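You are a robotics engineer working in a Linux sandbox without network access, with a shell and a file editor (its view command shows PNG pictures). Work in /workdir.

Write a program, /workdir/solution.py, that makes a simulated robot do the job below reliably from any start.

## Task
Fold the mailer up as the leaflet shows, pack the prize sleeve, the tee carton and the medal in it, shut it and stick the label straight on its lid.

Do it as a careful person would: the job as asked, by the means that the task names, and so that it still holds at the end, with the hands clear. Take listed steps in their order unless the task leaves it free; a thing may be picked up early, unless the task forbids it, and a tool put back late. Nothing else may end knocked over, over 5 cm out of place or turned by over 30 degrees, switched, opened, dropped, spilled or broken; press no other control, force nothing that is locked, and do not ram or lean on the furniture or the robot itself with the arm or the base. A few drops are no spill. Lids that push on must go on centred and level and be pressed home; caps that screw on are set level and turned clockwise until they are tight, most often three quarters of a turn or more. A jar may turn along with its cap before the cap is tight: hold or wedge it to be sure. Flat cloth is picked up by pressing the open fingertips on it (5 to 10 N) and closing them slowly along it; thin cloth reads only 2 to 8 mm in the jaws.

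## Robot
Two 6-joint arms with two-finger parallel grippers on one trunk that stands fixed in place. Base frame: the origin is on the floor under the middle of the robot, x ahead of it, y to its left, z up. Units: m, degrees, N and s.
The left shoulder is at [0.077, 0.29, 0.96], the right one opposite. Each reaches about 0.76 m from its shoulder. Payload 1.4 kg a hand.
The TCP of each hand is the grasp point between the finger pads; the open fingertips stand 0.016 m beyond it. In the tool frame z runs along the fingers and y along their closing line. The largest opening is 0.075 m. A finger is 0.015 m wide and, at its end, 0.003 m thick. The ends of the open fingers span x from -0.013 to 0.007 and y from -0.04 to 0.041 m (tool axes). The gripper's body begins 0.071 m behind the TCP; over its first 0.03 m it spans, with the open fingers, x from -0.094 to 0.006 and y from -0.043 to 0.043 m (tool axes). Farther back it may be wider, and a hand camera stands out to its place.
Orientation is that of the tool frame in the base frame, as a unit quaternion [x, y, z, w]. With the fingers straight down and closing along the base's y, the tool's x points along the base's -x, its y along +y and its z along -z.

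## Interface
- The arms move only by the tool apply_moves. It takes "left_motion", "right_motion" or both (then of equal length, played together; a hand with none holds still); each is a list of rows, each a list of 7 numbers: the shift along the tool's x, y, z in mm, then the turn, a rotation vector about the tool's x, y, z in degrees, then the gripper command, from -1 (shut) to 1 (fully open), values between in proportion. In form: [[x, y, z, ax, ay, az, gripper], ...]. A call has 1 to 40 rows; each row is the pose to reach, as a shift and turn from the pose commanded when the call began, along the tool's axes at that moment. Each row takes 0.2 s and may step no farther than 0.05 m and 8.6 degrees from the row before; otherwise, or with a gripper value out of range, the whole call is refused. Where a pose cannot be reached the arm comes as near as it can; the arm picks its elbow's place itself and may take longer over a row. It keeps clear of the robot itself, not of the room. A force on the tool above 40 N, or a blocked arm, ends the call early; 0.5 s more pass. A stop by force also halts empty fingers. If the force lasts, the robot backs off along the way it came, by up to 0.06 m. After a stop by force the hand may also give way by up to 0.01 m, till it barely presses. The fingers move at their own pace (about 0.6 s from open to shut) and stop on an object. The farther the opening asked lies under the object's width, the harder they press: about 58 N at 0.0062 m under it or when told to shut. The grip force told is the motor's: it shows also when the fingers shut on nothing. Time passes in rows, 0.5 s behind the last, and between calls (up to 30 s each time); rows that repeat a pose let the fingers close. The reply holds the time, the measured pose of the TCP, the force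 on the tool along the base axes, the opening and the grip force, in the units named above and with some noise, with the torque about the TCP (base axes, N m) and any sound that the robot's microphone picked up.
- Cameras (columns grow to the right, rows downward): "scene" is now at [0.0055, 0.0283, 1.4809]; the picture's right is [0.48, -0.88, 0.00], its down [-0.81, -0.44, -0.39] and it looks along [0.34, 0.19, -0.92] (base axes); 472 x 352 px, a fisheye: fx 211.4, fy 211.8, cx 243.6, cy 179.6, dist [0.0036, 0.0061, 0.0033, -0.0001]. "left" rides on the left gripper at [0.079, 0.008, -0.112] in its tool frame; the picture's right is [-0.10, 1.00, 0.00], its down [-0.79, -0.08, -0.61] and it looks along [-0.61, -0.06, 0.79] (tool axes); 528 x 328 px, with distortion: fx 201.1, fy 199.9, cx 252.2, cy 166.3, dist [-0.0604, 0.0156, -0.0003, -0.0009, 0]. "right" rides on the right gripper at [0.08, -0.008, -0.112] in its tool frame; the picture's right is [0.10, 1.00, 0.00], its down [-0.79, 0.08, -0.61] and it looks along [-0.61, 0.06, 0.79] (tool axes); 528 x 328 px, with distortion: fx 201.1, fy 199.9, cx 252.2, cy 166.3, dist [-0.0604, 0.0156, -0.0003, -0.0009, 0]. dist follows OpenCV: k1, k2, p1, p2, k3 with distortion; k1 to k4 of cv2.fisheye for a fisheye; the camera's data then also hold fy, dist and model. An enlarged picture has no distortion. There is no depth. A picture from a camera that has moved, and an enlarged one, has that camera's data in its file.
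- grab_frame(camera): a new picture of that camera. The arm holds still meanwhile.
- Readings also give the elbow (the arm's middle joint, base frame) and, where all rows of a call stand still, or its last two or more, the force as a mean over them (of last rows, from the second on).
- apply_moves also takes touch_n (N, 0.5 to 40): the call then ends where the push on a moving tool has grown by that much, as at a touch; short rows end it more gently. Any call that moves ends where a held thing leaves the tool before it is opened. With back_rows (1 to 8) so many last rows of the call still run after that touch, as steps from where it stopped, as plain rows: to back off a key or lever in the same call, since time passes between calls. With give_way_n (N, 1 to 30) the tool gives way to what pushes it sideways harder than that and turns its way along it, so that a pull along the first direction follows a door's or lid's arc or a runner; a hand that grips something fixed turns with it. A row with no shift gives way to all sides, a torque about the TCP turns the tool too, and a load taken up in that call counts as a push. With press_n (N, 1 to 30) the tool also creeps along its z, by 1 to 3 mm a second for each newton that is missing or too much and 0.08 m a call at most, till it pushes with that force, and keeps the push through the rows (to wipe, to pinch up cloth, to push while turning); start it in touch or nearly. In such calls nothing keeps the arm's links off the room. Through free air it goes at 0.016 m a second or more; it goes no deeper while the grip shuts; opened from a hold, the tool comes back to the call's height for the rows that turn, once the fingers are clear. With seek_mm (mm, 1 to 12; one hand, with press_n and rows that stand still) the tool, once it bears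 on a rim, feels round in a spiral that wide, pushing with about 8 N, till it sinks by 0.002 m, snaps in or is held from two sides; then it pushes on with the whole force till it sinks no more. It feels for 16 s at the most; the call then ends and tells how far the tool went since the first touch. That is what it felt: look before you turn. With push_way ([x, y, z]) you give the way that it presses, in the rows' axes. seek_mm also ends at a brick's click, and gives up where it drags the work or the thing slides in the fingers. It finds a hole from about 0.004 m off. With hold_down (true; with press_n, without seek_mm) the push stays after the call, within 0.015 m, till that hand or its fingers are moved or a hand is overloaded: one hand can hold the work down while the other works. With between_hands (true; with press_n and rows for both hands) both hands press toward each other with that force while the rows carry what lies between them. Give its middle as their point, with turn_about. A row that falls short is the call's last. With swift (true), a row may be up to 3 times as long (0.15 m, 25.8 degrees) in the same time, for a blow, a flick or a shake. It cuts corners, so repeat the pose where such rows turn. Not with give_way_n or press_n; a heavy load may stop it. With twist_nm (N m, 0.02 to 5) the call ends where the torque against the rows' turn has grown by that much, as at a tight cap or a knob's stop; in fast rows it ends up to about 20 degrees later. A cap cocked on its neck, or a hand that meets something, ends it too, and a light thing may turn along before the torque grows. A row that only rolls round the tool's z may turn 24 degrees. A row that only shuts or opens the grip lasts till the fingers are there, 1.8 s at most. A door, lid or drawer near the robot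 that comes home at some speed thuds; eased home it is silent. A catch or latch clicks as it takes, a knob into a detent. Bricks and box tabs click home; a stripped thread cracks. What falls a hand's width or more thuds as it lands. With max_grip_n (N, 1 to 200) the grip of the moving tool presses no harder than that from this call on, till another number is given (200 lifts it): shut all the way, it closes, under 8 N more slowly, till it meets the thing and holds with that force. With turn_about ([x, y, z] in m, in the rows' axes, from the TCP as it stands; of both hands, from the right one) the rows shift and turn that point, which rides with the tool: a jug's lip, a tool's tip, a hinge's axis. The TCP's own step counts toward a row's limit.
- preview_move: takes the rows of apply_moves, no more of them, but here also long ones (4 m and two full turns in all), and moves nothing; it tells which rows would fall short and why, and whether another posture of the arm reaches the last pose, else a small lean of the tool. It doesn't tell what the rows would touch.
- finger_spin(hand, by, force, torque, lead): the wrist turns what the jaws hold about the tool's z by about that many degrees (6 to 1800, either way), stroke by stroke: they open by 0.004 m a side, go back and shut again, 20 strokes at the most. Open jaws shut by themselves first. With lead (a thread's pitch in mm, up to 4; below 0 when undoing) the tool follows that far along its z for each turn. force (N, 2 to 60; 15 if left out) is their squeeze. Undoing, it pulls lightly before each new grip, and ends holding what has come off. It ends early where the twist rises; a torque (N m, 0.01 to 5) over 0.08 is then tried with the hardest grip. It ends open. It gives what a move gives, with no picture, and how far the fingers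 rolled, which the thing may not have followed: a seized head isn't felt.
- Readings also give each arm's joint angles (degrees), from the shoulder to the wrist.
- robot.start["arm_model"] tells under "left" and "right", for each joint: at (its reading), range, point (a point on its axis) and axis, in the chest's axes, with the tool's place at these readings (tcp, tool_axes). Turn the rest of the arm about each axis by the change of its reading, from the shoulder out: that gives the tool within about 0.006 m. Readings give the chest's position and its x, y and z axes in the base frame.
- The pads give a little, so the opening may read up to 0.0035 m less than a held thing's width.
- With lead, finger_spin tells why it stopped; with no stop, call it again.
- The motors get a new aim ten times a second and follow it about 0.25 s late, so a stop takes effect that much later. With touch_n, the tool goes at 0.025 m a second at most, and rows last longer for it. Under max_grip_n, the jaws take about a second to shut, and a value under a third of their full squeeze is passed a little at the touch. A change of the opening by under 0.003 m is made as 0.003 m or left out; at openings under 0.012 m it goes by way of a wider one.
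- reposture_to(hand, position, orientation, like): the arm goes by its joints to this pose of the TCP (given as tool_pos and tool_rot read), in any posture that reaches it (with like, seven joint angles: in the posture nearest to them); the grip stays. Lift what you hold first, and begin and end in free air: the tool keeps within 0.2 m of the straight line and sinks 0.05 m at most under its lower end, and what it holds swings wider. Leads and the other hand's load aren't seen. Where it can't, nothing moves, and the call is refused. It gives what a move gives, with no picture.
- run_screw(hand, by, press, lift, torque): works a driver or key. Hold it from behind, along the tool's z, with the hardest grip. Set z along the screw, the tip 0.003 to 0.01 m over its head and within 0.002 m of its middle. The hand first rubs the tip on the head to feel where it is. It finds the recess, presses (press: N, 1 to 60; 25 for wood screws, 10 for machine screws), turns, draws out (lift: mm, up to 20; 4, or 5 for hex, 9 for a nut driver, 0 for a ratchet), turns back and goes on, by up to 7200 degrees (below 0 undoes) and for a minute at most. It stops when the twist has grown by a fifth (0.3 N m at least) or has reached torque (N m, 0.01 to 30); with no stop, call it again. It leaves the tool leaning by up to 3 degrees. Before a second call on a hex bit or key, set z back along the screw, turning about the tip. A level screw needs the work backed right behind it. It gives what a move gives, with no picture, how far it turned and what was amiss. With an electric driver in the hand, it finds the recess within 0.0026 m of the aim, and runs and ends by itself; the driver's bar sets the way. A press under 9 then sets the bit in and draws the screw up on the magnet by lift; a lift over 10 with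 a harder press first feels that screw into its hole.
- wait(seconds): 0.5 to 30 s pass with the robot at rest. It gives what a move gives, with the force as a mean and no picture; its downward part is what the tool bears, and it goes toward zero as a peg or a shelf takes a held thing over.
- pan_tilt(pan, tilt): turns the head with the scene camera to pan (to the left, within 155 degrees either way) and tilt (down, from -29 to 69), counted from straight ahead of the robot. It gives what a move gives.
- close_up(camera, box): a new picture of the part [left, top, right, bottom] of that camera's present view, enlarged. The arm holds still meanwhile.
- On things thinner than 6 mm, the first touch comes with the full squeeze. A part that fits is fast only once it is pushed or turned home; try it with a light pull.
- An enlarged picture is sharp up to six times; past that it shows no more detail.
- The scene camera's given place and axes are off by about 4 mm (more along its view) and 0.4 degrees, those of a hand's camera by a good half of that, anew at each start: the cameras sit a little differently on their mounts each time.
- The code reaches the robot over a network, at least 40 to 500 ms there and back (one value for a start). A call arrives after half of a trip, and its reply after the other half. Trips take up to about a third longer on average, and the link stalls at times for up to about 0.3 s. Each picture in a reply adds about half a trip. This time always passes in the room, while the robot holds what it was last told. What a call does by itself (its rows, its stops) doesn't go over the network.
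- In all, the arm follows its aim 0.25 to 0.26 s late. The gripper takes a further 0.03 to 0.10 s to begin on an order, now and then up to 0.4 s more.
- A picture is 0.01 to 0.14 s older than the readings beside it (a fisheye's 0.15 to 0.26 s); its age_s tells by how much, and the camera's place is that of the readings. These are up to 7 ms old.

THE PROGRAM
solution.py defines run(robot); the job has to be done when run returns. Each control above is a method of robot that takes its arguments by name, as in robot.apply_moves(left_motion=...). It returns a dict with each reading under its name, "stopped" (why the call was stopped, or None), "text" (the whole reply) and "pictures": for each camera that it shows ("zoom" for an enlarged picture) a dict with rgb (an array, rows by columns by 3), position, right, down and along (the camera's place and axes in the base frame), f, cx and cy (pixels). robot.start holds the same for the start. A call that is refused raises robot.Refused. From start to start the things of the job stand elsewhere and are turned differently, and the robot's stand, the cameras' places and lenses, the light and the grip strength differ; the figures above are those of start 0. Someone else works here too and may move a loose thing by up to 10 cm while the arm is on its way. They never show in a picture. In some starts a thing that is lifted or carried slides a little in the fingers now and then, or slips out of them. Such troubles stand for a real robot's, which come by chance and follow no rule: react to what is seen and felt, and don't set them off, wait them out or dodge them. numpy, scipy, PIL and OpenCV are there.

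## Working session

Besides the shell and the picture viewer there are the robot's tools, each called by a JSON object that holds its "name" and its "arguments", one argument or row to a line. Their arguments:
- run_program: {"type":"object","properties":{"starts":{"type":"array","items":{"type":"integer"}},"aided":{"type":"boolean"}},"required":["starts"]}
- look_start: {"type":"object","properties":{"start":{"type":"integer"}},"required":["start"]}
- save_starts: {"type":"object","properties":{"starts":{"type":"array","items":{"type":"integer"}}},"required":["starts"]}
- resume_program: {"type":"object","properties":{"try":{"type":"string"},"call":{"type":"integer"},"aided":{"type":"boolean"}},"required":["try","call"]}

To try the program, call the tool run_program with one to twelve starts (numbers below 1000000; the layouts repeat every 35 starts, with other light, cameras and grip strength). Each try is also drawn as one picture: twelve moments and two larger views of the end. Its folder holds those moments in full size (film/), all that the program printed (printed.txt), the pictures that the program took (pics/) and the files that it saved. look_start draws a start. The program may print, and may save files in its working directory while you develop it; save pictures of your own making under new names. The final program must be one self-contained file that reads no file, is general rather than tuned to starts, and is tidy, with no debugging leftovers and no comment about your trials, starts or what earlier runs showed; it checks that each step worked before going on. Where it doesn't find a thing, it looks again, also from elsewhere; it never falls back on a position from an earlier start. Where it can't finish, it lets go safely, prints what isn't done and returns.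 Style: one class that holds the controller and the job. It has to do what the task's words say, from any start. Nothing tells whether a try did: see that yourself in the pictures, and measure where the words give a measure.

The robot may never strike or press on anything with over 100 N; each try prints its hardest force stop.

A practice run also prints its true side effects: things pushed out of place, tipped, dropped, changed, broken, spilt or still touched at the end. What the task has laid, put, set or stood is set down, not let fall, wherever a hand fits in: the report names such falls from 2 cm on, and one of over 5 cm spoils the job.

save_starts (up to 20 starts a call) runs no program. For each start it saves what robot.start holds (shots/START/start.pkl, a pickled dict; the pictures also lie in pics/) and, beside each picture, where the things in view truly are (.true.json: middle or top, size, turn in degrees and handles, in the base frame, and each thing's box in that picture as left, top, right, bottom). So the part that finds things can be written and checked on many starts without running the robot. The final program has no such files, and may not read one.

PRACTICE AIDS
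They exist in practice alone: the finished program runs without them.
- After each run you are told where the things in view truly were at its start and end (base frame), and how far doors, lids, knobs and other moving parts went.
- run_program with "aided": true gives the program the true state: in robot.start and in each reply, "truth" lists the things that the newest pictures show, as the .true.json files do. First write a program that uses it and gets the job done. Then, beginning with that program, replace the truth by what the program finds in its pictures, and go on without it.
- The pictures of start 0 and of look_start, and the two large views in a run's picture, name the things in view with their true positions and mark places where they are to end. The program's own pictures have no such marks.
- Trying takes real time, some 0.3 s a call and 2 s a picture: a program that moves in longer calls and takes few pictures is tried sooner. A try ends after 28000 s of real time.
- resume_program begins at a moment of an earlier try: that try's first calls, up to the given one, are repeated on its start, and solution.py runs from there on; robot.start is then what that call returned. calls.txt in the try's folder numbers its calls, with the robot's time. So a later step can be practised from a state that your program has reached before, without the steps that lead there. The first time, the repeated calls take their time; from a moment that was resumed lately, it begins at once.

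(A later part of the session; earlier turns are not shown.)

```bash
cd /workdir && cat dev/pics.py && sed -n 255,480p runs/137_start314/calls.txt | cut -c1-110 | awk '{printf "%s | ", $0; if (NR%3==0) print ""}' | head -90
```

```text
exec(open('/workdir/dev/S.py').read())
r=sys.argv[1]; ims=[]
for n in sys.argv[2:]:
    r,n=n.split(':') if ':' in n else (r,n)
    d=load(f'/workdir/runs/{r.replace("_","_start")}/p_{int(n):04d}.pkl'); im=cv2.resize(d['picture']['rgb'],(400,280),interpolation=cv2.INTER_AREA); cv2.putText(im,n,(4,16),0,0.6,(255,255,0),2); ims.append(im)
while len(ims)%4: ims.append(ims[0]*0)
cv2.imwrite('/tmp/a.png',np.vstack([np.hstack(ims[i:i+4]) for i in range(0,len(ims),4)])[:,:,::-1])
255 623.0 s apply_moves | 256 623.3 s close_up | 257 625.4 s apply_moves | 
258 626.9 s apply_moves | 259 628.8 s apply_moves | 260 630.4 s apply_moves | 
261 630.6 s close_up | 262 634.3 s apply_moves | 263 634.5 s close_up | 
264 637.4 s apply_moves | 265 638.7 s apply_moves | 266 644.5 s apply_moves | 
267 645.6 s apply_moves | 268 647.4 s apply_moves | 269 649.5 s apply_moves | 
270 652.1 s apply_moves | 271 655.8 s apply_moves | 272 656.1 s close_up | 
273 659.8 s apply_moves | 274 660.0 s close_up | 275 662.6 s apply_moves | 
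276 663.8 s apply_moves | 277 669.5 s apply_moves | 278 671.1 s apply_moves | 
279 673.4 s apply_moves | 280 675.5 s apply_moves | 281 678.1 s apply_moves | 
282 681.9 s apply_moves | 283 682.1 s close_up | 284 686.0 s apply_moves | 
285 686.2 s close_up | 286 688.6 s apply_moves | 287 692.4 s apply_moves | 
288 694.1 s apply_moves | 289 698.9 s apply_moves | 290 700.2 s apply_moves | 
291 704.5 s apply_moves | 292 709.3 s wait | 293 712.0 s apply_moves | 
294 714.6 s apply_moves | 295 718.4 s apply_moves | 296 721.1 s apply_moves | 
297 725.1 s apply_moves | 298 725.4 s close_up | 299 729.0 s apply_moves | 
300 729.2 s close_up | 301 731.3 s apply_moves | 302 732.8 s apply_moves | 
303 734.8 s apply_moves | 304 735.0 s close_up | 305 739.1 s apply_moves | 
306 739.4 s close_up | 307 744.1 s apply_moves | 308 748.2 s apply_moves | 
309 753.2 s apply_moves | 310 755.2 s apply_moves | 311 757.1 s apply_moves | 
312 759.5 s apply_moves | 313 763.2 s apply_moves | 314 765.8 s apply_moves | 
315 769.5 s apply_moves | 316 769.7 s close_up | 317 771.4 s grab_frame | 
318 775.9 s apply_moves | 319 776.1 s close_up | 320 778.2 s apply_moves | 
321 779.9 s apply_moves | 322 782.0 s apply_moves | 323 783.5 s apply_moves | 
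324 783.7 s close_up | 325 786.7 s apply_moves | 326 790.7 s apply_moves | 
327 791.0 s close_up | 328 794.6 s apply_moves | 329 794.8 s close_up | 
330 796.9 s apply_moves | 331 798.4 s apply_moves | 332 800.3 s apply_moves | 
333 800.5 s close_up | 334 804.8 s apply_moves | 335 805.0 s close_up | 
336 809.0 s apply_moves | 337 812.5 s apply_moves | 338 817.0 s apply_moves | 
339 819.0 s apply_moves | 340 820.9 s apply_moves | 341 823.4 s apply_moves | 
342 827.1 s apply_moves | 343 829.7 s apply_moves | 344 833.5 s apply_moves | 
345 833.8 s close_up | 346 835.5 s grab_frame | 347 841.4 s apply_moves | 
348 841.7 s close_up | 349 843.7 s apply_moves | 350 845.2 s apply_moves | 
351 847.2 s apply_moves | 352 848.8 s apply_moves | 353 849.0 s close_up | 
354 852.2 s apply_moves | 355 852.4 s close_up | 356 855.1 s apply_moves | 
357 856.5 s apply_moves | 358 862.2 s apply_moves | 359 863.3 s apply_moves | 
360 865.0 s apply_moves | 361 867.2 s apply_moves | 362 869.8 s apply_moves | 
363 872.7 s apply_moves | 364 873.0 s close_up | 365 876.6 s apply_moves | 
366 876.9 s close_up | 367 879.3 s apply_moves | 368 882.3 s apply_moves | 
369 884.9 s apply_moves | 370 888.6 s apply_moves | 371 888.9 s close_up | 
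372 890.5 s grab_frame | 373 894.8 s apply_moves | 374 895.0 s close_up | 
375 897.0 s apply_moves | 376 898.6 s apply_moves | 377 900.6 s apply_moves | 
378 902.1 s apply_moves | 379 902.3 s close_up | 380 905.6 s apply_moves | 
381 905.8 s close_up | 382 908.5 s apply_moves | 383 909.8 s apply_moves | 
384 915.5 s apply_moves | 385 916.6 s apply_moves | 386 918.9 s apply_moves | 
387 921.0 s apply_moves | 388 923.6 s apply_moves | 389 926.5 s apply_moves | 
390 926.8 s close_up | 391 930.5 s apply_moves | 392 930.7 s close_up | 
393 933.1 s apply_moves | 394 937.0 s apply_moves | 395 938.5 s apply_moves | 
396 943.2 s apply_moves | 397 944.5 s apply_moves | 398 946.0 s apply_moves | 
399 950.2 s apply_moves | 400 954.9 s wait | 401 957.7 s apply_moves | 
402 960.2 s apply_moves | 403 963.2 s apply_moves | 404 963.4 s close_up | 
405 967.6 s apply_moves | 406 967.8 s close_up | 407 972.5 s apply_moves | 
408 976.1 s apply_moves | 409 980.6 s apply_moves | 410 982.3 s apply_moves | 
411 984.2 s apply_moves | 412 987.0 s apply_moves | 413 988.5 s apply_moves | 
414 990.9 s apply_moves | 415 993.8 s apply_moves | 416 995.3 s apply_moves | 
417 997.5 s apply_moves | 418 1000.6 s apply_moves | 419 1002.1 s apply_moves | 
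420 1004.6 s apply_moves | 421 1007.8 s apply_moves | 422 1009.4 s apply_moves | 
423 1011.1 s apply_moves | 424 1014.5 s apply_moves | 425 1017.0 s apply_moves | 
426 1020.8 s apply_moves | 427 1021.0 s close_up | 428 1022.6 s grab_frame | 
429 1026.9 s apply_moves | 430 1027.1 s close_up | 431 1029.2 s apply_moves | 
432 1030.7 s apply_moves | 433 1032.7 s apply_moves | 434 1034.3 s apply_moves | 
435 1034.5 s close_up | 436 1035.0 s close_up | 437 1039.1 s apply_moves | 
438 1039.3 s close_up | 439 1043.7 s apply_moves | 440 1047.2 s apply_moves | 
441 1051.8 s apply_moves | 442 1053.7 s apply_moves | 443 1055.7 s apply_moves | 
444 1058.4 s apply_moves | 445 1059.9 s apply_moves | 446 1062.4 s apply_moves | 
447 1065.4 s apply_moves | 448 1067.1 s apply_moves | 449 1069.6 s apply_moves | 
450 1072.8 s apply_moves | 451 1074.3 s apply_moves | 452 1076.8 s apply_moves | 
453 1080.0 s apply_moves | 454 1081.5 s apply_moves | 455 1083.2 s apply_moves | 
456 1086.6 s apply_moves | 457 1089.2 s apply_moves | 458 1093.0 s apply_moves | 
459 1093.2 s close_up | 460 1094.8 s grab_frame | 461 1099.1 s apply_moves | 
462 1099.3 s close_up | 463 1101.3 s apply_moves | 464 1102.8 s apply_moves | 
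465 1104.8 s apply_moves | 466 1106.3 s apply_moves | 467 1106.5 s close_up | 
468 1107.0 s close_up | 469 1111.1 s apply_moves | 470 1111.3 s close_up | 
471 1115.2 s apply_moves | 472 1118.7 s apply_moves | 473 1123.3 s apply_moves | 
474 1124.8 s apply_moves | 475 1126.8 s apply_moves | 476 1129.5 s apply_moves | 
477 1131.1 s apply_moves | 478 1133.5 s apply_moves | 479 1136.4 s apply_moves | 
480 1138.1 s apply_moves | 
```

```bash
cd /workdir && cat src/z_dev.py && ls runs/137_start314/pics | awk 'NR>100 && NR<300' | tr '\n' ' ' | sed 's/[0-9a-z_]*\.json //g'
```

```text
# ================================================================ development only
import pickle, time, traceback, os, zlib, base64, sys
np.set_printoptions(precision=1, suppress=True, linewidth=220)
LOG = open('log.txt', 'w')
def log(*a): print(*a, file=LOG, flush=True)
SHORT = {'front wall': 'front', 'back wall': 'back', 'lid': 'lid', 'tuck flap': 'flap'}
for _s in HANDS:
    for _k, _v in {'outer wall': 'outer', 'wall top': 'top', 'inner wall': 'inner', 'front ear': 'front ear', 'back ear': 'back ear', 'lid wing': 'wing'}.items(): SHORT[f'{_s} {_k}'] = f'{_s} {_v}'
def abbr(n): return {'front': 'F', 'back': 'B', 'lid': 'L', 'flap': 'T'}.get(n) or n[0].upper() + ''.join(w[0] for w in n.split()[1:])
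LAST = [0]; _fit = fit
def fit(*a, **k): r = _fit(*a, **k); LAST[0] = r[2]; return r
class Halt(Exception): pass
class Dev(MailerJob):
    n = 0; truth = {}; index = 0; STOP = 99; TRIES = 99
    def say(self, *a): log(f'[{self.n} {self.reply["time_s"]:.0f}s]', *a)
    def call(self, control, **k):
        try: r = super().call(control, **k)
        except Exception as e:
            self.n += 1; self.say('REFUSED', str(e)[:300]); raise
        self.n += 1
        if control in ('apply_moves', 'wait'):
            for line in r['text'].split('\n'):
                key = line.split(':')[0]
                if not (key.startswith(('time_s', 'left_', 'right_', 'chest', 'head pan', 'truth', 'stops so far')) or 'joints allow' in key): self.say('  !', self.stack(), line[:200])
            with open('moves.txt', 'a') as f:
                print(self.n, self.stack(), *(f"{h[0]} tip {self.where(h) if self.box is not None else ''} lag {self.actual(h)[0] - self.aim[h][0]} w {self.width(h):.1f} F {np.array(r[h + '_ft_force']).round()}" for h in HANDS if h + '_motion' in k or norm(self.aim[h][4])), file=f)
        if r.get('pictures') and control in ('grab_frame', 'close_up'):
            self.truth = {t['name']: t for t in r.get('truth') or []}
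            pic = dict(next(iter(r['pictures'].values()))); pic['rgb'] = cv2.imencode('.png', pic['rgb'][:, :, ::-1])[1]
            with open(f'p_{self.n:04d}.pkl', 'wb') as f:
                pickle.dump(dict(source=k['camera'], control=control, picture=pic, stack=self.stack(), reply={a: b for a, b in self.reply.items() if a not in ('pictures', 'arm_model', 'text')}, truth=self.truth, state=self.state(False)), f)
        return r
    def stack(self):
        f, names = sys._getframe(), []
        while f: names.append(f.f_code.co_name); f = f.f_back
        names = [n for n in names[::-1] if hasattr(MailerJob, n) and n not in ('call', 'send', 'run', 'attempt', 'fold')]
        return '>'.join(n for n, m in zip(names, [None] + names) if n != m)
    def state(self, full=True):
        s = {k: v for k, v in self.__dict__.items() if k not in ('robot', 'reply', 'scene', 'truth', 'leaflet', 'STOP', 'TRIES')}
        if full and self.leaflet is not None:
            v = self.leaflet[0]; s['leaflet'] = (tuple(v._replace(rgb=None, seen=None)), np.uint8(np.minimum(self.leaflet[1].round(), 255)))
            s['scene'] = dict(self.scene, rgb=np.zeros_like(self.scene['rgb']))
        return s
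    def restore(self, blob):
        s = pickle.loads(zlib.decompress(base64.b64decode(blob))); s['leaflet'] = View(*s['leaflet'][0]), np.float64(s['leaflet'][1]); self.__dict__.update(s)
    def true_place(self, name, d=0):
        t = self.truth.get(name)
        return t and 'centre' in t and np.array([t['centre'][0] * 1000, t['centre'][1] * 1000, t['yaw'] + d])
    def peek(self, tag, *cams):
        for c in cams: self.call('grab_frame', camera=c)
        T0 = dict(self.truth) if cams else {}
        self.view('scene', outline_points(mailer_solids(self.box, self.folds)), 20); T0.update(self.truth); self.truth = T0
        T = {SHORT.get(n[7:]): t.get('now') for n, t in self.truth.items() if SHORT.get(n[7:])}; p = self.true_place('mailer')
        self.say('peek', tag, '' if p is None else f"off {wrap(p - self.box)} tilt {self.truth['mailer']['tilt']}", ' '.join(f'{abbr(n)}={T[n]:.0f}' for n in self.folds if abs(T.get(n, 0)) > 2.5))
    def watch(self, doubts=None):
        self.doubts = doubts
        try: super().watch(doubts)
        finally:
            T = {SHORT.get(n[7:]): t.get('now') for n, t in self.truth.items() if SHORT.get(n[7:])}; p = self.true_place('mailer')
            self.say('watch', self.box, f'm{LAST[0]:.2f}', '' if p is None or self.box is None else f"err {wrap(self.box - p)} tilt {self.truth['mailer']['tilt']}",
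                     ' '.join(f"{abbr(n)}={a:.0f}" + (f"({T[n]:.0f})" if n in T and abs(T[n] - a) > 2.5 else '') for n, a in self.folds.items() if max(abs(a), abs(T.get(n, 0))) > 3.5))
    def measure(self, name, near, source='scene', **lie):
        self.asked = name, near, source, lie; r = super().measure(name, near, source, **lie); p = self.true_place({'sleeve': 'prize sleeve'}.get(name, name), 0 if name == 'label' else -90)
        self.say('measure', name, source, r, '' if p is None or r is None else f"err {wrap(r - p, np.array([999, 999, 90]))}"); return r
    def sight_in_jaws(self, hand, name): r = super().sight_in_jaws(hand, name); self.say('sight', name, r, r - self.sighted if 'pick' not in self.stack() else ''); return r
    def glance(self, *a):
        r = super().glance(*a)
        if len(a) > 2: self.say('side truth', [self.truth.get(n, {}).get('now') for n in ('mailer back wall', 'mailer lid', 'mailer tuck flap')])
        return r
    def check_grip(self, hand, *a): self.say('grip', self.stack(), hand, f'{self.width(hand):.1f}'); super().check_grip(hand, *a)
    def plan(self): super().plan(); self.say('plan edge', self.edge, {n: f'{p} {self.fitness(n, p)[0]:.0f}' for n, p in self.stations.items()})
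    def calibrate(self, hand): super().calibrate(hand); self.say('errors', hand, self.errors[hand] * np.r_[[1] * 6, [10] * 4, [1] * 11])
    def shift(self, name, used): self.say('SHIFT', name, self.things.get(name)); super().shift(name, used); self.say('shifted to', self.things.get(name))
    def steps(self):
        def wrapped(index, name, step):
            def go():
                if index >= self.STOP: raise Halt
                self.index = index
                with open(f'ck_{self.n:04d}.b64', 'wb') as f: f.write(base64.b64encode(zlib.compress(pickle.dumps(self.state()))))
                self.say('== STEP', index, name)
                try: return step()
                except (RuntimeError, self.robot.Refused) as e:
                    self.say('FAILED', name, ':', str(e)[:150], '/', e.__context__, [f.name for f in traceback.extract_tb(e.__traceback__)][2:]); print('retry', self.n, name, ':', str(e)[:80])
                    self.TRIES -= 1
                    if self.TRIES <= 0: raise Halt
                    raise
            return go
        return {name: wrapped(i, name, step) for i, (name, step) in enumerate(super().steps().items()) if i >= self.index}
    def run(self):
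        t = time.time()
        try: super().run()
        except Halt: print('halt at', self.index)
        except Exception: log(traceback.format_exc()); print(traceback.format_exc()[-400:])
        self.say('END real', round(time.time() - t), 'cpu', round(time.process_time()))
123_zoom.png 127_zoom.png 132_zoom.png 135_zoom.png 138_zoom.png 148_zoom.png 151_zoom.png 165_zoom.png 166_scene.png 168_zoom.png 171_zoom.png 181_zoom.png 183_zoom.png 193_zoom.png 196_zoom.png 208_zoom.png 209_scene.png 211_zoom.png 223_zoom.png 224_scene.png 226_zoom.png 232_zoom.png 235_zoom.png 238_zoom.png 247_zoom.png 258_zoom.png 259_scene.png 261_zoom.png 267_zoom.png 269_zoom.png 273_zoom.png 281_zoom.png 292_zoom.png 293_scene.png 295_zoom.png 300_zoom.png 302_zoom.png 312_zoom.png 314_zoom.png 323_zoom.png 325_zoom.png 340_zoom.png 342_zoom.png 346_zoom.png 348_zoom.png 359_zoom.png 360_scene.png 362_zoom.png 367_zoom.png 370_zoom.png 372_zoom.png 376_zoom.png 378_zoom.png 389_zoom.png 390_scene.png 392_zoom.png 397_zoom.png 399_zoom.png 408_zoom.png 410_zoom.png 416_zoom.png 417_scene.png 419_zoom.png 424_zoom.png 426_zoom.png 435_zoom.png 437_zoom.png 450_zoom.png 452_zoom.png 474_zoom.png 475_scene.png 477_zoom.png 482_zoom.png 483_zoom.png 485_zoom.png 507_zoom.png 508_scene.png 510_zoom.png 515_zoom.png 516_zoom.png 518_zoom.png 540_zoom.png 541_zoom.png 542_zoom.png 543_scene.png 544_zoom.png 546_left.png 549_left.png 552_left.png 554_zoom.png 559_zoom.png 560_zoom.png 561_zoom.png 562_zoom.png 563_zoom.png 564_scene.png 565_zoom.png 567_left.png 570_left.png 
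```

```bash
cd /workdir && cat > dev/upics.py <<'E'
import sys,cv2,numpy as np,glob
r=sys.argv[1].replace('_','_start'); ims=[]
for n in sys.argv[2:]:
    f=glob.glob(f'/workdir/runs/{r}/pics/{int(n):03d}_*.png')[0]
    im=cv2.resize(cv2.imread(f),(400,280),interpolation=cv2.INTER_AREA); cv2.putText(im,n,(4,16),0,0.6,(0,255,255),2); ims.append(im)
while len(ims)%4: ims.append(ims[0]*0)
cv2.imwrite('/tmp/a.png',np.vstack([np.hstack(ims[i:i+4]) for i in range(0,len(ims),4)]))
E
ls runs/137_start314/pics/*.png | sed 's/.*\///; s/.png//' | tr '\n' ' '; wc -l runs/137_start314/calls.txt; grep wait runs/137_start314/calls.txt | tr '\n' ' '; head -5 runs/137_start314/calls.txt
```

```text
000_left 000_right 000_scene 010_scene 011_scene 012_zoom 013_zoom 014_scene 015_zoom 016_scene 017_zoom 018_scene 019_zoom 020_scene 021_zoom 024_left 026_left 029_left 031_left 034_left 036_left 039_left 041_left 044_left 046_zoom 050_right 052_right 055_right 057_right 060_right 062_right 065_right 068_right 070_right 073_zoom 074_scene 075_zoom 076_scene 078_left 082_left 091_zoom 092_zoom 093_scene 095_right 099_right 107_zoom 108_zoom 109_scene 111_left 115_left 123_zoom 127_zoom 132_zoom 135_zoom 138_zoom 148_zoom 151_zoom 165_zoom 166_scene 168_zoom 171_zoom 181_zoom 183_zoom 193_zoom 196_zoom 208_zoom 209_scene 211_zoom 223_zoom 224_scene 226_zoom 232_zoom 235_zoom 238_zoom 247_zoom 258_zoom 259_scene 261_zoom 267_zoom 269_zoom 273_zoom 281_zoom 292_zoom 293_scene 295_zoom 300_zoom 302_zoom 312_zoom 314_zoom 323_zoom 325_zoom 340_zoom 342_zoom 346_zoom 348_zoom 359_zoom 360_scene 362_zoom 367_zoom 370_zoom 372_zoom 376_zoom 378_zoom 389_zoom 390_scene 392_zoom 397_zoom 399_zoom 408_zoom 410_zoom 416_zoom 417_scene 419_zoom 424_zoom 426_zoom 435_zoom 437_zoom 450_zoom 452_zoom 474_zoom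 475_scene 477_zoom 482_zoom 483_zoom 485_zoom 507_zoom 508_scene 510_zoom 515_zoom 516_zoom 518_zoom 540_zoom 541_zoom 542_zoom 543_scene 544_zoom 546_left 549_left 552_left 554_zoom 559_zoom 560_zoom 561_zoom 562_zoom 563_zoom 564_scene 565_zoom 567_left 570_left 573_left 575_zoom 580_zoom 581_zoom 582_zoom 583_zoom 584_scene 585_zoom 587_right 590_right 593_right 595_zoom 596_scene 597_zoom 598_scene 599_zoom 604_zoom 605_zoom 606_scene 608_zoom 613_zoom 614_scene 616_zoom 621_zoom 622_scene 624_zoom 629_zoom 630_scene 632_zoom 635_zoom 636_scene 638_zoom 641_zoom 642_scene 644_zoom 647_zoom 648_scene 650_zoom 653_zoom 604 runs/137_start314/calls.txt
132 285.4 s wait 170 374.0 s wait 185 431.8 s wait 207 488.3 s wait 215 514.3 s wait 239 576.2 s wait 247 601.9 s wait 292 709.3 s wait 400 954.9 s wait 1 2.1 s apply_moves
2 4.6 s apply_moves
3 5.6 s reposture_to
4 7.7 s apply_moves
5 11.6 s apply_moves
```

```bash
cd /workdir && python3 dev/upics.py 137_314 302 325 342 348 359 372 378 389 410 416 452 474 485 507 518 540
```

```text
(no output)
```

View /tmp/a.png

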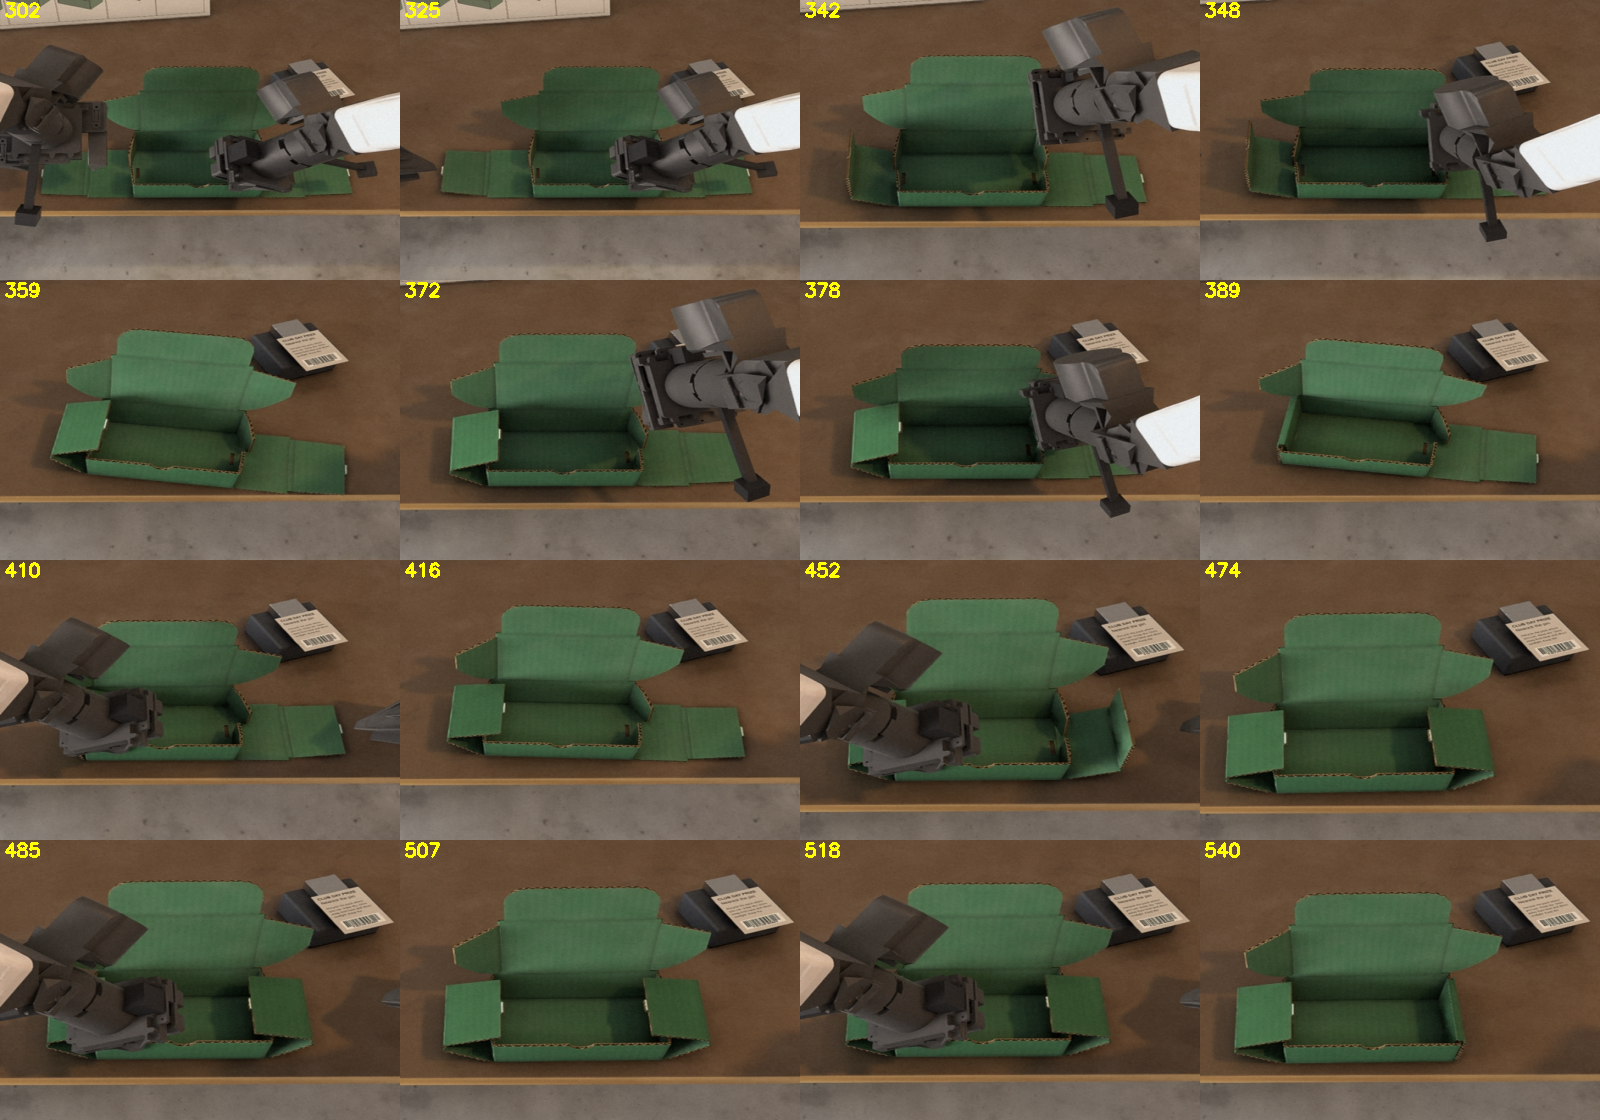

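```bash
cd /workdir && dev/mk stop=11 && cat src/d_control.py
```

```text
class MailerJob:
    """The arms' controller and the job. A step that goes wrong raises RuntimeError and is tried again."""

    FRICTION = np.array([0.15, 0.25, 0.3, 0.22, 0.22, 0.2])  # degrees by which each joint trails its command
    AMPLE = 9.0  # ease beyond this is of no further use
    LEVER = np.array([1, 1, 2.5])  # mm that a unit of a place's x, y and yaw counts for

    def __init__(self, robot):
        self.robot, self.reply = robot, robot.start
        self.errors = {hand: ERROR_MEAN.copy() for hand in HANDS}
        self.sent = {hand: self.read(hand) for hand in HANDS}
        self.joints = {hand: inverse(hand, *self.sent[hand]) for hand in HANDS}
        self.aim = {hand: (*self.actual(hand), self.width(hand), np.array(TIP), np.zeros(3)) for hand in HANDS}
        self.heading, self.unsure = {hand: np.zeros(6) for hand in HANDS}, set(HANDS)
        self.scene, self.scene_error = None, np.zeros(6)
        self.box, self.things, self.stations, self.packed = None, {}, {}, []
        self.folds = {crease(panel, hand): 0.0 for panel in list(PANELS)[1:] for hand in HANDS}
        self.edge, self.leaflet, self.sighted = None, None, None
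        self.clicked, self.awkward, self.flaws = False, set(), set()

    # ------------------------------------------------------------ readings

    def call(self, control, **arguments):
        reply = getattr(self.robot, control)(**arguments)
        if 'left_tool_pos' in reply:
            self.reply = reply
        self.clicked |= bool(re.search('heard:.*click', reply['text']))
        return reply

    def read(self, hand):
        tool = Rotation.from_quat(self.reply[f'{hand}_tool_rot']).as_matrix()
        return np.array(self.reply[f'{hand}_tool_pos']) * 1000 - TABLE, tool

    def width(self, hand):
        return self.reply[f'{hand}_width'] * 1000

    def error(self, hand, q, count=ARM_ERRORS):
        return error_basis(hand, q)[:, :count] @ self.errors[hand][:count]

    def actual(self, hand):
        tcp, tool = self.read(hand)
        error = self.error(hand, inverse(hand, tcp, tool))
        return tcp + error[:3], matrix_of(error[3:]) @ tool

    def where(self, hand, tip=TIP, place=None):
        """Where a point of the tool is, in the frame that the hand's poses are given in."""
        tcp, tool = self.actual(hand)
        point = tcp + tool @ np.multiply(tip, (1, SIDE[hand], 1))
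        return to_local(self.box if place is None else place, point) * (SIDE[hand], 1, 1)

    def lag(self, hand):
        """How much higher the hand's pushing point is than it was told to be."""
        (tcp, tool), (goal, turned, _, tip, _) = self.actual(hand), self.aim[hand]
        return (tcp - goal + (tool - turned) @ tip)[2]

    def spheres(self, hand, q=None, load=()):
        """Balls that make up the hand, its load and its arm."""
        tcp, tool, pivots, _ = forward(hand, inverse(hand, *self.actual(hand)) if q is None else q)
        centres, radii = hand_spheres(self.width(hand))
        arm = through(pivots[1:5], 50)
        girth = np.where(np.minimum(norm(arm - pivots[2]), norm(arm - pivots[4]) + 60) < 110, 65, 50)
        return np.vstack([[*centres, *load] @ tool.T + tcp, arm]), np.r_[radii, [0] * len(load), girth]

    def robot_spheres(self):
        centres, radii = (np.concatenate(part) for part in zip(*map(self.spheres, HANDS)))
        return centres, radii + np.minimum(0.15 * radii + 4, 8)

    # ------------------------------------------------------------ motion

    def joints_for(self, hand, tcp, tool, tip, force):
        """Joint command that truly puts the tool at a pose and has its soft joints push with a force."""
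        q = nearest_joints(hand, tcp, tool, tip)
        for _ in range(2):
            error = self.error(hand, q)
            q = nearest_joints(hand, tcp - error[:3], matrix_of(-error[3:]) @ tool, tip)
        tcp, tool, pivots, axes = forward(hand, q)
        q += np.cross(axes, tcp + tool @ tip - pivots) @ force / STIFFNESS
        return nearest_joints(hand, *forward(hand, q)[:2], tip)

    def rows_for(self, aims, step, swing):
        """Joint commands and openings that take each hand straight through its aims, all hands in step."""
        rows = {hand: [] for hand in aims}
        for goals in zip(*aims.values()):
            legs = {hand: (self.aim[hand], goal) for hand, goal in zip(aims, goals)}
            count = max(max(norm(b[0] - a[0]) / step, norm(vector_of(a[1].T @ b[1])) / swing, norm(b[4] - a[4]) / 6)
                        for a, b in legs.values())
            for hand, (a, b) in legs.items():
                for share in np.linspace(0, 1, int(count) + 2)[1:]:
                    tcp, _, width, tip, force = (p + (q - p) * share for p, q in zip(a, b))
                    tool = a[1] @ matrix_of(vector_of(a[1].T @ b[1]) * share)
                    rows[hand].append((self.joints_for(hand, tcp, tool, tip, force), width))
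                self.aim[hand] = b
        return rows

    def motion(self, hand, rows):
        """Tool poses to send for these rows, with a lead for the joints' friction."""
        poses = []
        for q, width in rows:
            self.heading[hand] = np.clip(self.heading[hand] + (q - self.joints[hand]) * 5, -1, 1)
            self.joints[hand] = q
            poses.append((*forward(hand, q + self.FRICTION * self.heading[hand])[:2], width))
        return poses

    def batch(self, queue):
        """As many of the queued poses as fit in a call, in steps that the robot takes: each row's index and poses."""
        rows, last = [], self.sent
        for index, poses in enumerate(zip(*queue.values())):
            legs = {hand: (*last[hand][:2], tcp - last[hand][0], vector_of(last[hand][1].T @ tool), width)
                    for hand, (tcp, tool, width) in zip(queue, poses)}
            count = 1 + int(max(max(norm(leg[2]) / 49, norm(leg[3]) / 8.5) for leg in legs.values()))
            if len(rows) + count > 40:
                break
            for share in np.linspace(0, 1, count + 1)[1:]:
                last = {hand: (tcp + shift * share, tool @ matrix_of(swing * share), width)
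                        for hand, (tcp, tool, shift, swing, width) in legs.items()}
                rows.append((index, last))
        return rows

    def relative(self, hand, tcp, tool, width):
        origin, axes = self.sent[hand]
        return np.r_[(tcp - origin) @ axes, vector_of(axes.T @ tool), np.clip(width / 37.5 - 1, -1, 1)].tolist()

    def send(self, moves, hold=0, **options):
        """Play each hand's rows in as many calls as they need, and go on after harmless stops."""
        queue, cuts = {hand: self.motion(hand, part + part[-1:] * hold) for hand, part in moves.items()}, 0
        while any(queue.values()):
            rows = self.batch(queue)
            motions = {f'{hand}_motion': [self.relative(hand, *poses[hand]) for _, poses in rows] for hand in queue}
            reply = self.call('apply_moves', **motions, **options)
            text, stop = reply['text'], reply['stopped']
            cut = re.search(r'(?:stopped in|as the arm can:) row (\d+)', text)
            index, poses = rows[min(int(cut[1]), len(rows)) - 1 if cut else -1]
            short = 1000 * max(map(float, re.findall(r'short by ([\d.]+) m', text)), default=0)
            self.sent.update({hand: pose[:2] for hand, pose in poses.items()})
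            for hand in [hand for hand in HANDS if stop or f'{hand} hand out of reach' in text]:
                self.unsure.add(hand)
                if stop or short > 20 or norm(self.read(hand)[0] - self.sent[hand][0]) < short + 5:
                    self.sent[hand] = self.read(hand)
            cuts += bool(cut or stop)
            struck = stop and 'left the tool' not in text and not any(f'({hand} hand)' in text for hand in set(HANDS) - set(moves))
            if struck or cuts > 7 or (short > 20 and 'would meet' in text):
                raise RuntimeError(f'a move was cut short ({stop or "out of reach"})')
            queue = {hand: part[index + (not stop):] for hand, part in queue.items()}
            for hand in set(HANDS) - set(queue) if stop else ():  # a stop drops the command of the resting hand too
                queue[hand] = self.motion(hand, [(self.joints[hand], self.aim[hand][2])]) * len(queue[OTHER[hand]])

    def move(self, hand, *poses, place=None, step=30, swing=8, **options):
        """Take a hand through poses in straight lines."""
        place = self.box if place is None else place
        self.send(self.rows_for({hand: [placed(hand, pose, place) for pose in poses]}, step, swing), **options)

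    def route(self, hand, goal, load):
        """A way through joint space to the goal that keeps hand and load off everything on the table."""
        start, others = inverse(hand, *self.aim[hand][:2]), self.spheres(OTHER[hand])
        other_arm = arm_points(OTHER[hand], *self.sent[OTHER[hand]])
        card = cKDTree(outline_points(mailer_solids(self.box, self.folds))) if self.box is not None else None

        def cost(keys):
            path = through([start, *keys, goal], 4)
            tcp, tool = (np.array(part) for part in zip(*(forward(hand, q)[:2] for q in path)))
            centres, radii = (np.concatenate(part) for part in zip(*(self.spheres(hand, q, load) for q in path)))
            gaps = [centres[:, 2], self.room(centres, self.things), (norm(centres[:, None] - others[0]) - 1.35 * others[1]).min(1)]
            gaps += [card.query(centres)[0] - 4] if card else []
            crowding = np.maximum(18 + radii - np.min(gaps, 0), 0) ** 2
            margins = [reach_margin(hand, tcp, tool), arms_apart(arm_points(hand, tcp, tool), other_arm) / 3 - 8]
            return len(path) + crowding.sum() / 10 - np.minimum(margins, 0).sum() * 10

        options = [[]]
        if cost([]) > np.max(abs(goal - start)) / 4 + 8:
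            ends, random = [forward(hand, q)[:2] for q in (start, goal)], np.random.default_rng(0)
            for _ in range(40):
                detour = random.uniform((-90, -40, 0), (30, 160, 140)) * (1, -SIDE[hand], 1)
                options.append([inverse(hand, tcp + detour * random.uniform(0.1, 1, 3), tool) for tcp, tool in ends])
        return through([start, *min(options, key=cost), goal], 12)

    def adrift(self, hand):
        """In free air: whether the robot's idea of the command has parted from ours, which is then set nearly right."""
        parted = norm(self.read(hand)[0] - self.sent[hand][0]) > (8 if hand in self.unsure else 16)
        if parted:
            self.sent[hand], self.aim[hand] = self.read(hand), (*self.actual(hand), *self.aim[hand][2:])
            self.unsure.add(hand)
        return parted

    def travel(self, hand, pose, place=None, load=()):
        """Take a hand to a pose through free air; load holds points of what it carries, in tool axes."""
        aim = placed(hand, pose, self.box if place is None else place)
        self.adrift(hand)
        if norm(aim[0] - self.aim[hand][0]) + norm(vector_of(aim[1].T @ self.aim[hand][1])) + abs(aim[2] - self.aim[hand][2]) < 1:
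            return
        path = self.route(hand, inverse(hand, *aim[:2]), load)
        self.send(self.rows_for({hand: [(*forward(hand, q)[:2], *aim[2:]) for q in path]}, 48, 8.3), hold=1,
                  max_grip_n=GENTLE if len(load) else FIRM)
        if self.adrift(hand):
            self.move(hand, pose, place=place, hold=1)

    def park(self, *hands):
        """Take hands out of the way; there a command that a stop has left unsure is given anew, in absolute terms."""
        for hand in hands:
            self.travel(hand, PARKED, ROBOT)
            if hand in self.unsure:
                tcp, tool = self.sent[hand]
                self.call('reposture_to', hand=hand, position=((tcp + TABLE) / 1000).tolist(),
                          orientation=Rotation.from_matrix(tool).as_quat().tolist(), like=list(self.reply[f'{hand}_joint angles']))
                self.unsure.remove(hand)

    def wait(self, seconds):
        self.call('wait', seconds=seconds)

    # ------------------------------------------------------------ pictures

    def camera(self, source, picture):
        """A picture with its camera's place corrected."""
        if source == 'scene':
            pivot, error = picture['position'] * 1000 - TABLE, self.scene_error
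        else:
            pivot, error = self.read(source)[0], self.error(source, inverse(source, *self.read(source)), None)
        rot = matrix_of(error[3:])
        position = pivot + error[:3] + rot @ (picture['position'] * 1000 - TABLE - pivot)
        axes = {axis: rot @ picture[axis] for axis in ('right', 'down', 'along')}
        return dict(picture, position=(position + TABLE) / 1000, **axes)

    def view(self, source, points, margin, pitch=1.0):
        """A new top view around these points, from the scene camera (enlarged) or a hand's camera."""
        picture = self.scene if source == 'scene' else self.call('grab_frame', camera=source)['pictures'][source]
        camera = self.camera(source, picture)
        flat = shadow(camera['position'] * 1000 - TABLE, points)
        flat = np.clip(flat, np.min(points, 0)[:2] - 150, np.max(points, 0)[:2] + 150)
        low, high = flat.min(0) - margin, flat.max(0) + margin
        if source == 'scene':
            pixels = project(camera, [(x, y, 0) for x in np.linspace(low[0], high[0], 3) for y in (low[1], high[1])])
            box = np.clip([pixels.min(0), pixels.max(0) + 1], 0, picture['rgb'].shape[1::-1]).astype(int)
            camera = self.camera(source, self.call('close_up', camera=source, box=box.ravel().tolist())['pictures']['zoom'])
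        view = top_view(camera, (low + high) / 2, np.max(high - low) / 2, pitch, self.robot_spheres())
        return self.on_table(view) if source == 'scene' else view

    def on_table(self, view):
        """A scene view less the leaflet and the floor."""
        if self.leaflet:
            steps = np.arange(len(view.seen)) * view.pitch
            grid = np.stack(np.meshgrid(view.corner[0] + steps, view.corner[1] + steps), -1)
            view.seen[(sample(*self.leaflet, grid) < 4) | (grid[..., 0] < self.edge - 4)] = 0
        return view
```

{"name": "run_program", "arguments": {
  "starts": [314],
  "aided": true
}}

```text
start 314: the program ran to its end; ended at 909 s after 377 calls; force stops 0; side effects: none; picture: runs/138_start314/film.png
truly, at the start (base frame, m): mailer middle [0.456, 0.008, 0.741], turned -56.0 degrees; prize sleeve middle [0.383, 0.268, 0.761], turned 103.0 degrees; mailer inside top [0.459, 0.01, 0.743], turned -56.0 degrees; tee carton middle [0.547, 0.297, 0.749], turned -50.0 degrees; medal middle [0.4, -0.306, 0.749], turned 105.0 degrees; label middle [0.566, -0.238, 0.804], turned -69.0 degrees; mailer front wall middle [0.392, -0.036, 0.741], turned to 0.0 degrees (shut 90.0, open 0.0); mailer right front ear middle [0.451, -0.119, 0.741], turned to -0.0 degrees (shut 90.0, open 0.0); mailer left front ear middle [0.336, 0.048, 0.741], turned to -0.0 degrees (shut 90.0, open 0.0); mailer right outer wall middle [0.519, -0.084, 0.741], turned to -0.0 degrees (shut 90.0, open 0.0); mailer left outer wall middle [0.393, 0.1, 0.741], turned to -0.0 degrees (shut 90.0, open 0.0); mailer right wall top middle [0.537, -0.111, 0.741], turned to -0.0 degrees (shut 90.0, open 0.0); mailer left wall top middle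 [0.375, 0.126, 0.741], turned to -0.0 degrees (shut 90.0, open 0.0); mailer right inner wall middle [0.555, -0.136, 0.741], turned to -0.0 degrees (shut 90.0, open 0.0); mailer back wall middle [0.52, 0.052, 0.741], turned to -0.0 degrees (shut 90.0, open 0.0); mailer left inner wall middle [0.357, 0.152, 0.741], turned to -0.0 degrees (shut 90.0, open 0.0)
truly, at the end (base frame, m): mailer middle [0.398, -0.054, 0.741], turned -90.0 degrees; prize sleeve middle [0.398, 0.461, 0.761], turned 150.0 degrees; mailer inside top [0.402, -0.054, 0.743], turned -90.0 degrees; tee carton middle [0.581, 0.422, 0.749], turned -30.0 degrees; medal middle [0.399, -0.417, 0.749], turned 120.0 degrees; label middle [0.566, -0.238, 0.804], turned -69.0 degrees; mailer right lid wing middle [0.448, -0.147, 0.846], turned to 0.2 degrees (shut 90.0, open 0.0); mailer right wall top middle [0.398, -0.134, 0.799], turned to 83.7 degrees (shut 90.0, open 0.0); mailer right front ear middle [0.37, -0.134, 0.769], turned to 89.4 degrees (shut 90.0, open 0.0); mailer right outer wall middle [0.398, -0.138, 0.77], turned to 89.5 degrees (shut 90.0, open 0.0); mailer right inner wall middle [0.398, -0.131, 0.772], turned to 95.5 degrees (shut 90.0, open 0.0)
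truly, parts that move: mailer front wall turns from 90 (shut) to 0 (open) degrees: 0 at the start, 0 to 147.1 on the way, 89.2 at the end; mailer right front ear turns from 90 (shut) to 0 (open) degrees: -0 at the start, -24.9 to 144.3 on the way, 89.4 at the end; mailer left front ear turns from 90 (shut) to 0 (open) degrees: -0 at the start, -24.9 to 144.8 on the way, 89.4 at the end; mailer right outer wall turns from 90 (shut) to 0 (open) degrees: -0 at the start, -1.3 to 90.4 on the way, 89.5 at the end; mailer left outer wall turns from 90 (shut) to 0 (open) degrees: -0 at the start, -1.6 to 90.4 on the way, 89.5 at the end; mailer right wall top turns from 90 (shut) to 0 (open) degrees: -0 at the start, -0.2 to 102.3 on the way, 83.7 at the end; mailer left wall top turns from 90 (shut) to 0 (open) degrees: -0 at the start, -0.2 to 98.2 on the way, 83.9 at the end; mailer right inner wall turns from 90 (shut) to 0 (open) degrees: -0 at the start, -0 to 110.3 on the way, 95.5 at the end
halt at 10
```

```bash
cd /workdir && W=200 dev/lg 138_start314 255 380 | head -50; grep -n "errors\|plan edge" runs/138_start314/log.txt | cut -c1-420; grep -E "roll_side|latch_side" runs/138_start314/moves.txt | cut -c1-230
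```

```text
257 grip ears>take>clamp right 2.1
265 watch [405.5 -60.6 -90.2] m0.94 err [-0.5 -1.6 -0.2] F=89 B=78 L=-4 Lfe=86 Rfe=86 Lbe=82 Rbe=81
265 == STEP 9 folding the left side wall
270 grip side>take>clamp right 2.6
271 grip side>carry right 2.6
273 watch [402.5 -60.9 -90.3] m0.93 err [-1.5 -1.9 -0.3] F=90 B=78 L=-4(-1) Lfe=86 Rfe=86 Lbe=83 Rbe=81
284 watch [402. -60.4 -90.3] m0.91 err [-2. -1.4 -0.3] F=90 B=78 L=-4(-1) T=4 Li=5 Lfe=87 Rfe=86 Lbe=83 Rbe=81
295 watch [402. -60.5 -90.3] m0.92 err [-2. -1.5 -0.3] F=90 B=78 L=-4(-1) T=4 Li=8 Lfe=87 Rfe=86 Lbe=83 Rbe=81
300 grip side>crease_side>lift>clamp left 2.4
302 grip side>crease_side>regrip>clamp left 2.3
310 watch [403.1 -60.9 -90.4] m0.94 err [-0.9 -1.9 0.6] F=89 B=76 L=-4 Lo=28 Lt=52 Li=10 Lfe=86 Rfe=86 Lbe=82 Rbe=82
314 grip side>take>clamp right 2.1
316 watch [402.9 -60.2 -90.3] m0.88 err [-1.1 -2.2 -0.3] F=89 B=90 Lo=28 Lt=51 Li=10 Lfe=86 Rfe=86 Lbe=84 Rbe=82
323 grip side>latch_side>clamp left 9.0
324 ! side>latch_side>move heard: click
330 watch [403.5 -63.3 -93.5] m0.96 err [-0.5 -1.3 0.5] F=92 B=92 Lo=88 Lt=85 Li=95 Lfe=86 Rfe=83(80) Lbe=84 Rbe=79 Lw=4
330 == STEP 10 folding the right side wall
335 grip side>take>clamp left 2.6
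336 grip side>carry left 2.6
338 watch [407.6 -61.2 -90.3] m0.86 err [-0.4 -2.2 -0.3] tilt 3 F=88(90) B=91 Lo=88 Lt=85 Li=95 Lfe=86(89) Rfe=83(80) Lbe=84(89) Rbe=80 Lw=4
349 watch [407.5 -60.8 -90.2] m0.94 err [-0.5 -1.8 -0.2] F=88 B=90 Lo=88 Lt=85 Li=95 Ri=6 Lfe=86(89) Rfe=82 Lbe=84(89) Rbe=80 Lw=4
354 grip side>crease_side>lift>clamp right 2.4
357 grip side>crease_side>regrip>clamp right 2.3
363 watch [408.3 -60.5 -89.7] m0.92 err [-0.7 -1.5 0.3] tilt 2 F=88 B=89 Lo=88 Ro=25 Lt=85 Rt=53 Li=95 Ri=12 Lfe=86(89) Rfe=87 Lbe=84(89) Rbe=82 Lw=4
370 grip side>latch_side>clamp right 8.6
371 ! side>latch_side>move heard: click
377 watch [397.1 -55.7 -89.8] m0.96 err [-0.9 -1.7 0.2] F=90 B=91 Lo=88 Ro=89 Lt=84 Rt=85 Li=95 Ri=95 Lfe=86 Rfe=87 Lbe=84 Rbe=82(89) Lw=5
377 END real 1461 cpu 43
9:[39 58s] errors left [ 0.2  0.5  0.3 -0.9  0.9  1.2  0.6  1.   5.4 10.1 -2.1 -3.5  1.8  0.1 -1.5 -0.3  0.5  1.8 -0.1 -0.3 -0. ]
12:[59 100s] errors right [-0.3 -0.1 -0.4 -0.3 -1.4  1.4  0.6  1.1  4.8 10.2 -3.1 -4.6 -2.7 -0.  -1.1  0.6  1.8 -0.3 -0.3 -0.3 -0. ]
14:[59 100s] plan edge 321.0 {'front': '[435. 120. -42.] 3', 'ear': '[435. 120. -42.] 8', 'back': '[435.   0. -96.] 9', 'left ears': '[435.   0. -96.] 9', 'right ears': '[405. -60. -90.] 9', 'left side': '[405. -60. -90.] 9', 'right side': '[405. -60. -90.] 9', 'packing': '[405. -20. -96.] 9', 'left wing': '[405. -20. -96.] 9', 'right wing': '[420. -20. -90.] 9', 'lid': '[420. -20. -90.] 9'}
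317 fold_side>roll_side>approach>travel l tip [185.5  -4.4  70.7] lag [-0.4 -0.8 -0.1] w 0.0 F [0. 0. 0.] r tip [83.6 19.  31.2] lag [-2.2  1.1 -2.1] w 2.1 F [ 0.  0. 10.]
319 fold_side>roll_side>move l tip [102.7  -6.1  46.7] lag [-2.1  5.3 -7.8] w 30.4 F [ 2.  0. -3.] r tip [83.8 18.9 31.2] lag [-2.3  0.9 -2.1] w 2.1 F [ 0.  0. 10.]
320 fold_side>roll_side>move l tip [69.9 -7.6 42.4] lag [-3.3 -1.5 -1.2] w 35.3 F [1. 1. 4.] r tip [83.9 19.  31. ] lag [-2.2  0.8 -2.3] w 2.1 F [ 0.  0. 11.]
321 fold_side>roll_side>move l tip [69.8 -2.6 13.8] lag [ 1.3 -0.3  0.7] w 32.3 F [-1.  1.  2.] r tip [85.6 18.8 30.9] lag [-2.5 -0.7 -2.4] w 2.1 F [ 0.  0. 10.]
322 fold_side>roll_side>move l tip [77.1 -0.6 14.7] lag [ 1.3 -3.7  0.7] w 20.9 F [ 0. -2.  1.] r tip [85.8 18.8 30.9] lag [-2.5 -0.9 -2.4] w 2.1 F [2. 0. 8.]
323 fold_side>latch_side>clamp>move l tip [81.4 -2.2 14. ] lag [-0.2  1.4 -0.1] w 9.0 F [-1. -0.  2.] r tip [85.8 18.7 30.9] lag [-2.6 -0.9 -2.4] w 2.1 F [1. 1. 9.]
324 fold_side>latch_side>move l tip [81.3 -7.2 15. ] lag [-4.8 -2.3 -0.4] w 14.1 F [-3.  3.  7.] r tip [86.  18.9 30.8] lag [-2.4 -1.1 -2.5] w 2.1 F [ 1. -0.  9.]
325 fold_side>latch_side>move l tip [79.9 -1.7 13.4] lag [ 0.3 -0.1 -0.6] w 15.8 F [ 1. -2. -2.] r tip [86.  18.8 30.8] lag [-2.5 -1.1 -2.5] w 2.1 F [-1.  0.  9.]
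326 fold_side>latch_side>move l tip [80.  -9.2 85.9] lag [-1.1  0.  -0.1] w 49.8 F [ 1. -0. -2.] r tip [86.  18.8 30.8] lag [-2.5 -1.1 -2.5] w 2.1 F [ 1. -1.  9.]
327 fold_side>latch_side>park>travel l tip [ 508.8 -181.9  221. ] lag [-1.2 -0.5  1. ] w 74.7 F [3. 1. 1.] r tip [86.1 18.8 30.8] lag [-2.5 -1.2 -2.5] w 2.1 F [ 1. -0.  9.]
364 fold_side>roll_side>approach>travel l tip [ 43.6 -54.1  34.1] lag [-0.9  1.7 -3.1] w 2.6 F [ 0. -1. 12.] r tip [187.1  -4.2  72.1] lag [-0.2 -0.8  1.3] w 0.0 F [ 0. -1.  0.]
366 fold_side>roll_side>move l tip [ 43.6 -54.2  34.1] lag [-1.   1.7 -3.1] w 2.6 F [ 1. -1. 12.] r tip [100.2  -4.5  50.9] lag [-0.5 -3.  -3.8] w 30.4 F [ 0. -0. -2.]
367 fold_side>roll_side>move l tip [ 43.6 -54.1  34.1] lag [-0.9  1.7 -3.1] w 2.6 F [ 0. -0. 13.] r tip [71.2 -7.8 39.5] lag [-3.6  0.4 -3.9] w 33.8 F [ 1. -0.  2.]
368 fold_side>roll_side>move l tip [ 43.7 -53.9  34. ] lag [-0.8  1.8 -3.2] w 2.6 F [ 0. -1. 13.] r tip [67.9 -6.7 11.7] lag [-2.5  2.  -1.2] w 32.2 F [-1. -0.  0.]
369 fold_side>roll_side>move l tip [ 43.8 -54.   33.9] lag [-0.9  1.9 -3.3] w 2.6 F [ 0. -1. 13.] r tip [75.8 -5.2 11.8] lag [-3.1  4.8 -2. ] w 18.7 F [-2. -1. -1.]
370 fold_side>latch_side>clamp>move l tip [ 43.8 -54.   34. ] lag [-0.9  1.9 -3.2] w 2.6 F [ 1. -1. 13.] r tip [78.5 -6.  12.2] lag [-3.8  1.3 -1.8] w 8.6 F [ 1.  1. -1.]
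371 fold_side>latch_side>move l tip [ 44.  -53.7  33.9] lag [-0.6  2.  -3.3] w 2.6 F [ 0. -1. 13.] r tip [81.  -6.9 10.2] lag [-4.5  2.3 -5.3] w 13.8 F [-2. -3.  6.]
372 fold_side>latch_side>move l tip [ 43.8 -53.9  33.9] lag [-0.8  1.9 -3.3] w 2.6 F [ 0. -0. 12.] r tip [80.3 -2.9 12.5] lag [-0.8 -0.3 -1.5] w 14.3 F [ 2.  2. -1.]
373 fold_side>latch_side>move l tip [ 43.8 -53.9  34. ] lag [-0.8  1.9 -3.2] w 2.6 F [ 1. -0. 12.] r tip [78.6 -8.3 83.7] lag [-0.2  1.3 -2.2] w 50.3 F [-0. -1. -1.]
374 fold_side>latch_side>park>travel l tip [ 43.8 -54.   33.9] lag [-0.9  1.9 -3.3] w 2.6 F [ 1.  1. 12.] r tip [ 387.1 -186.   220.3] lag [-0.3  1.3  0.3] w 74.8 F [ 0.  1. -0.]
```

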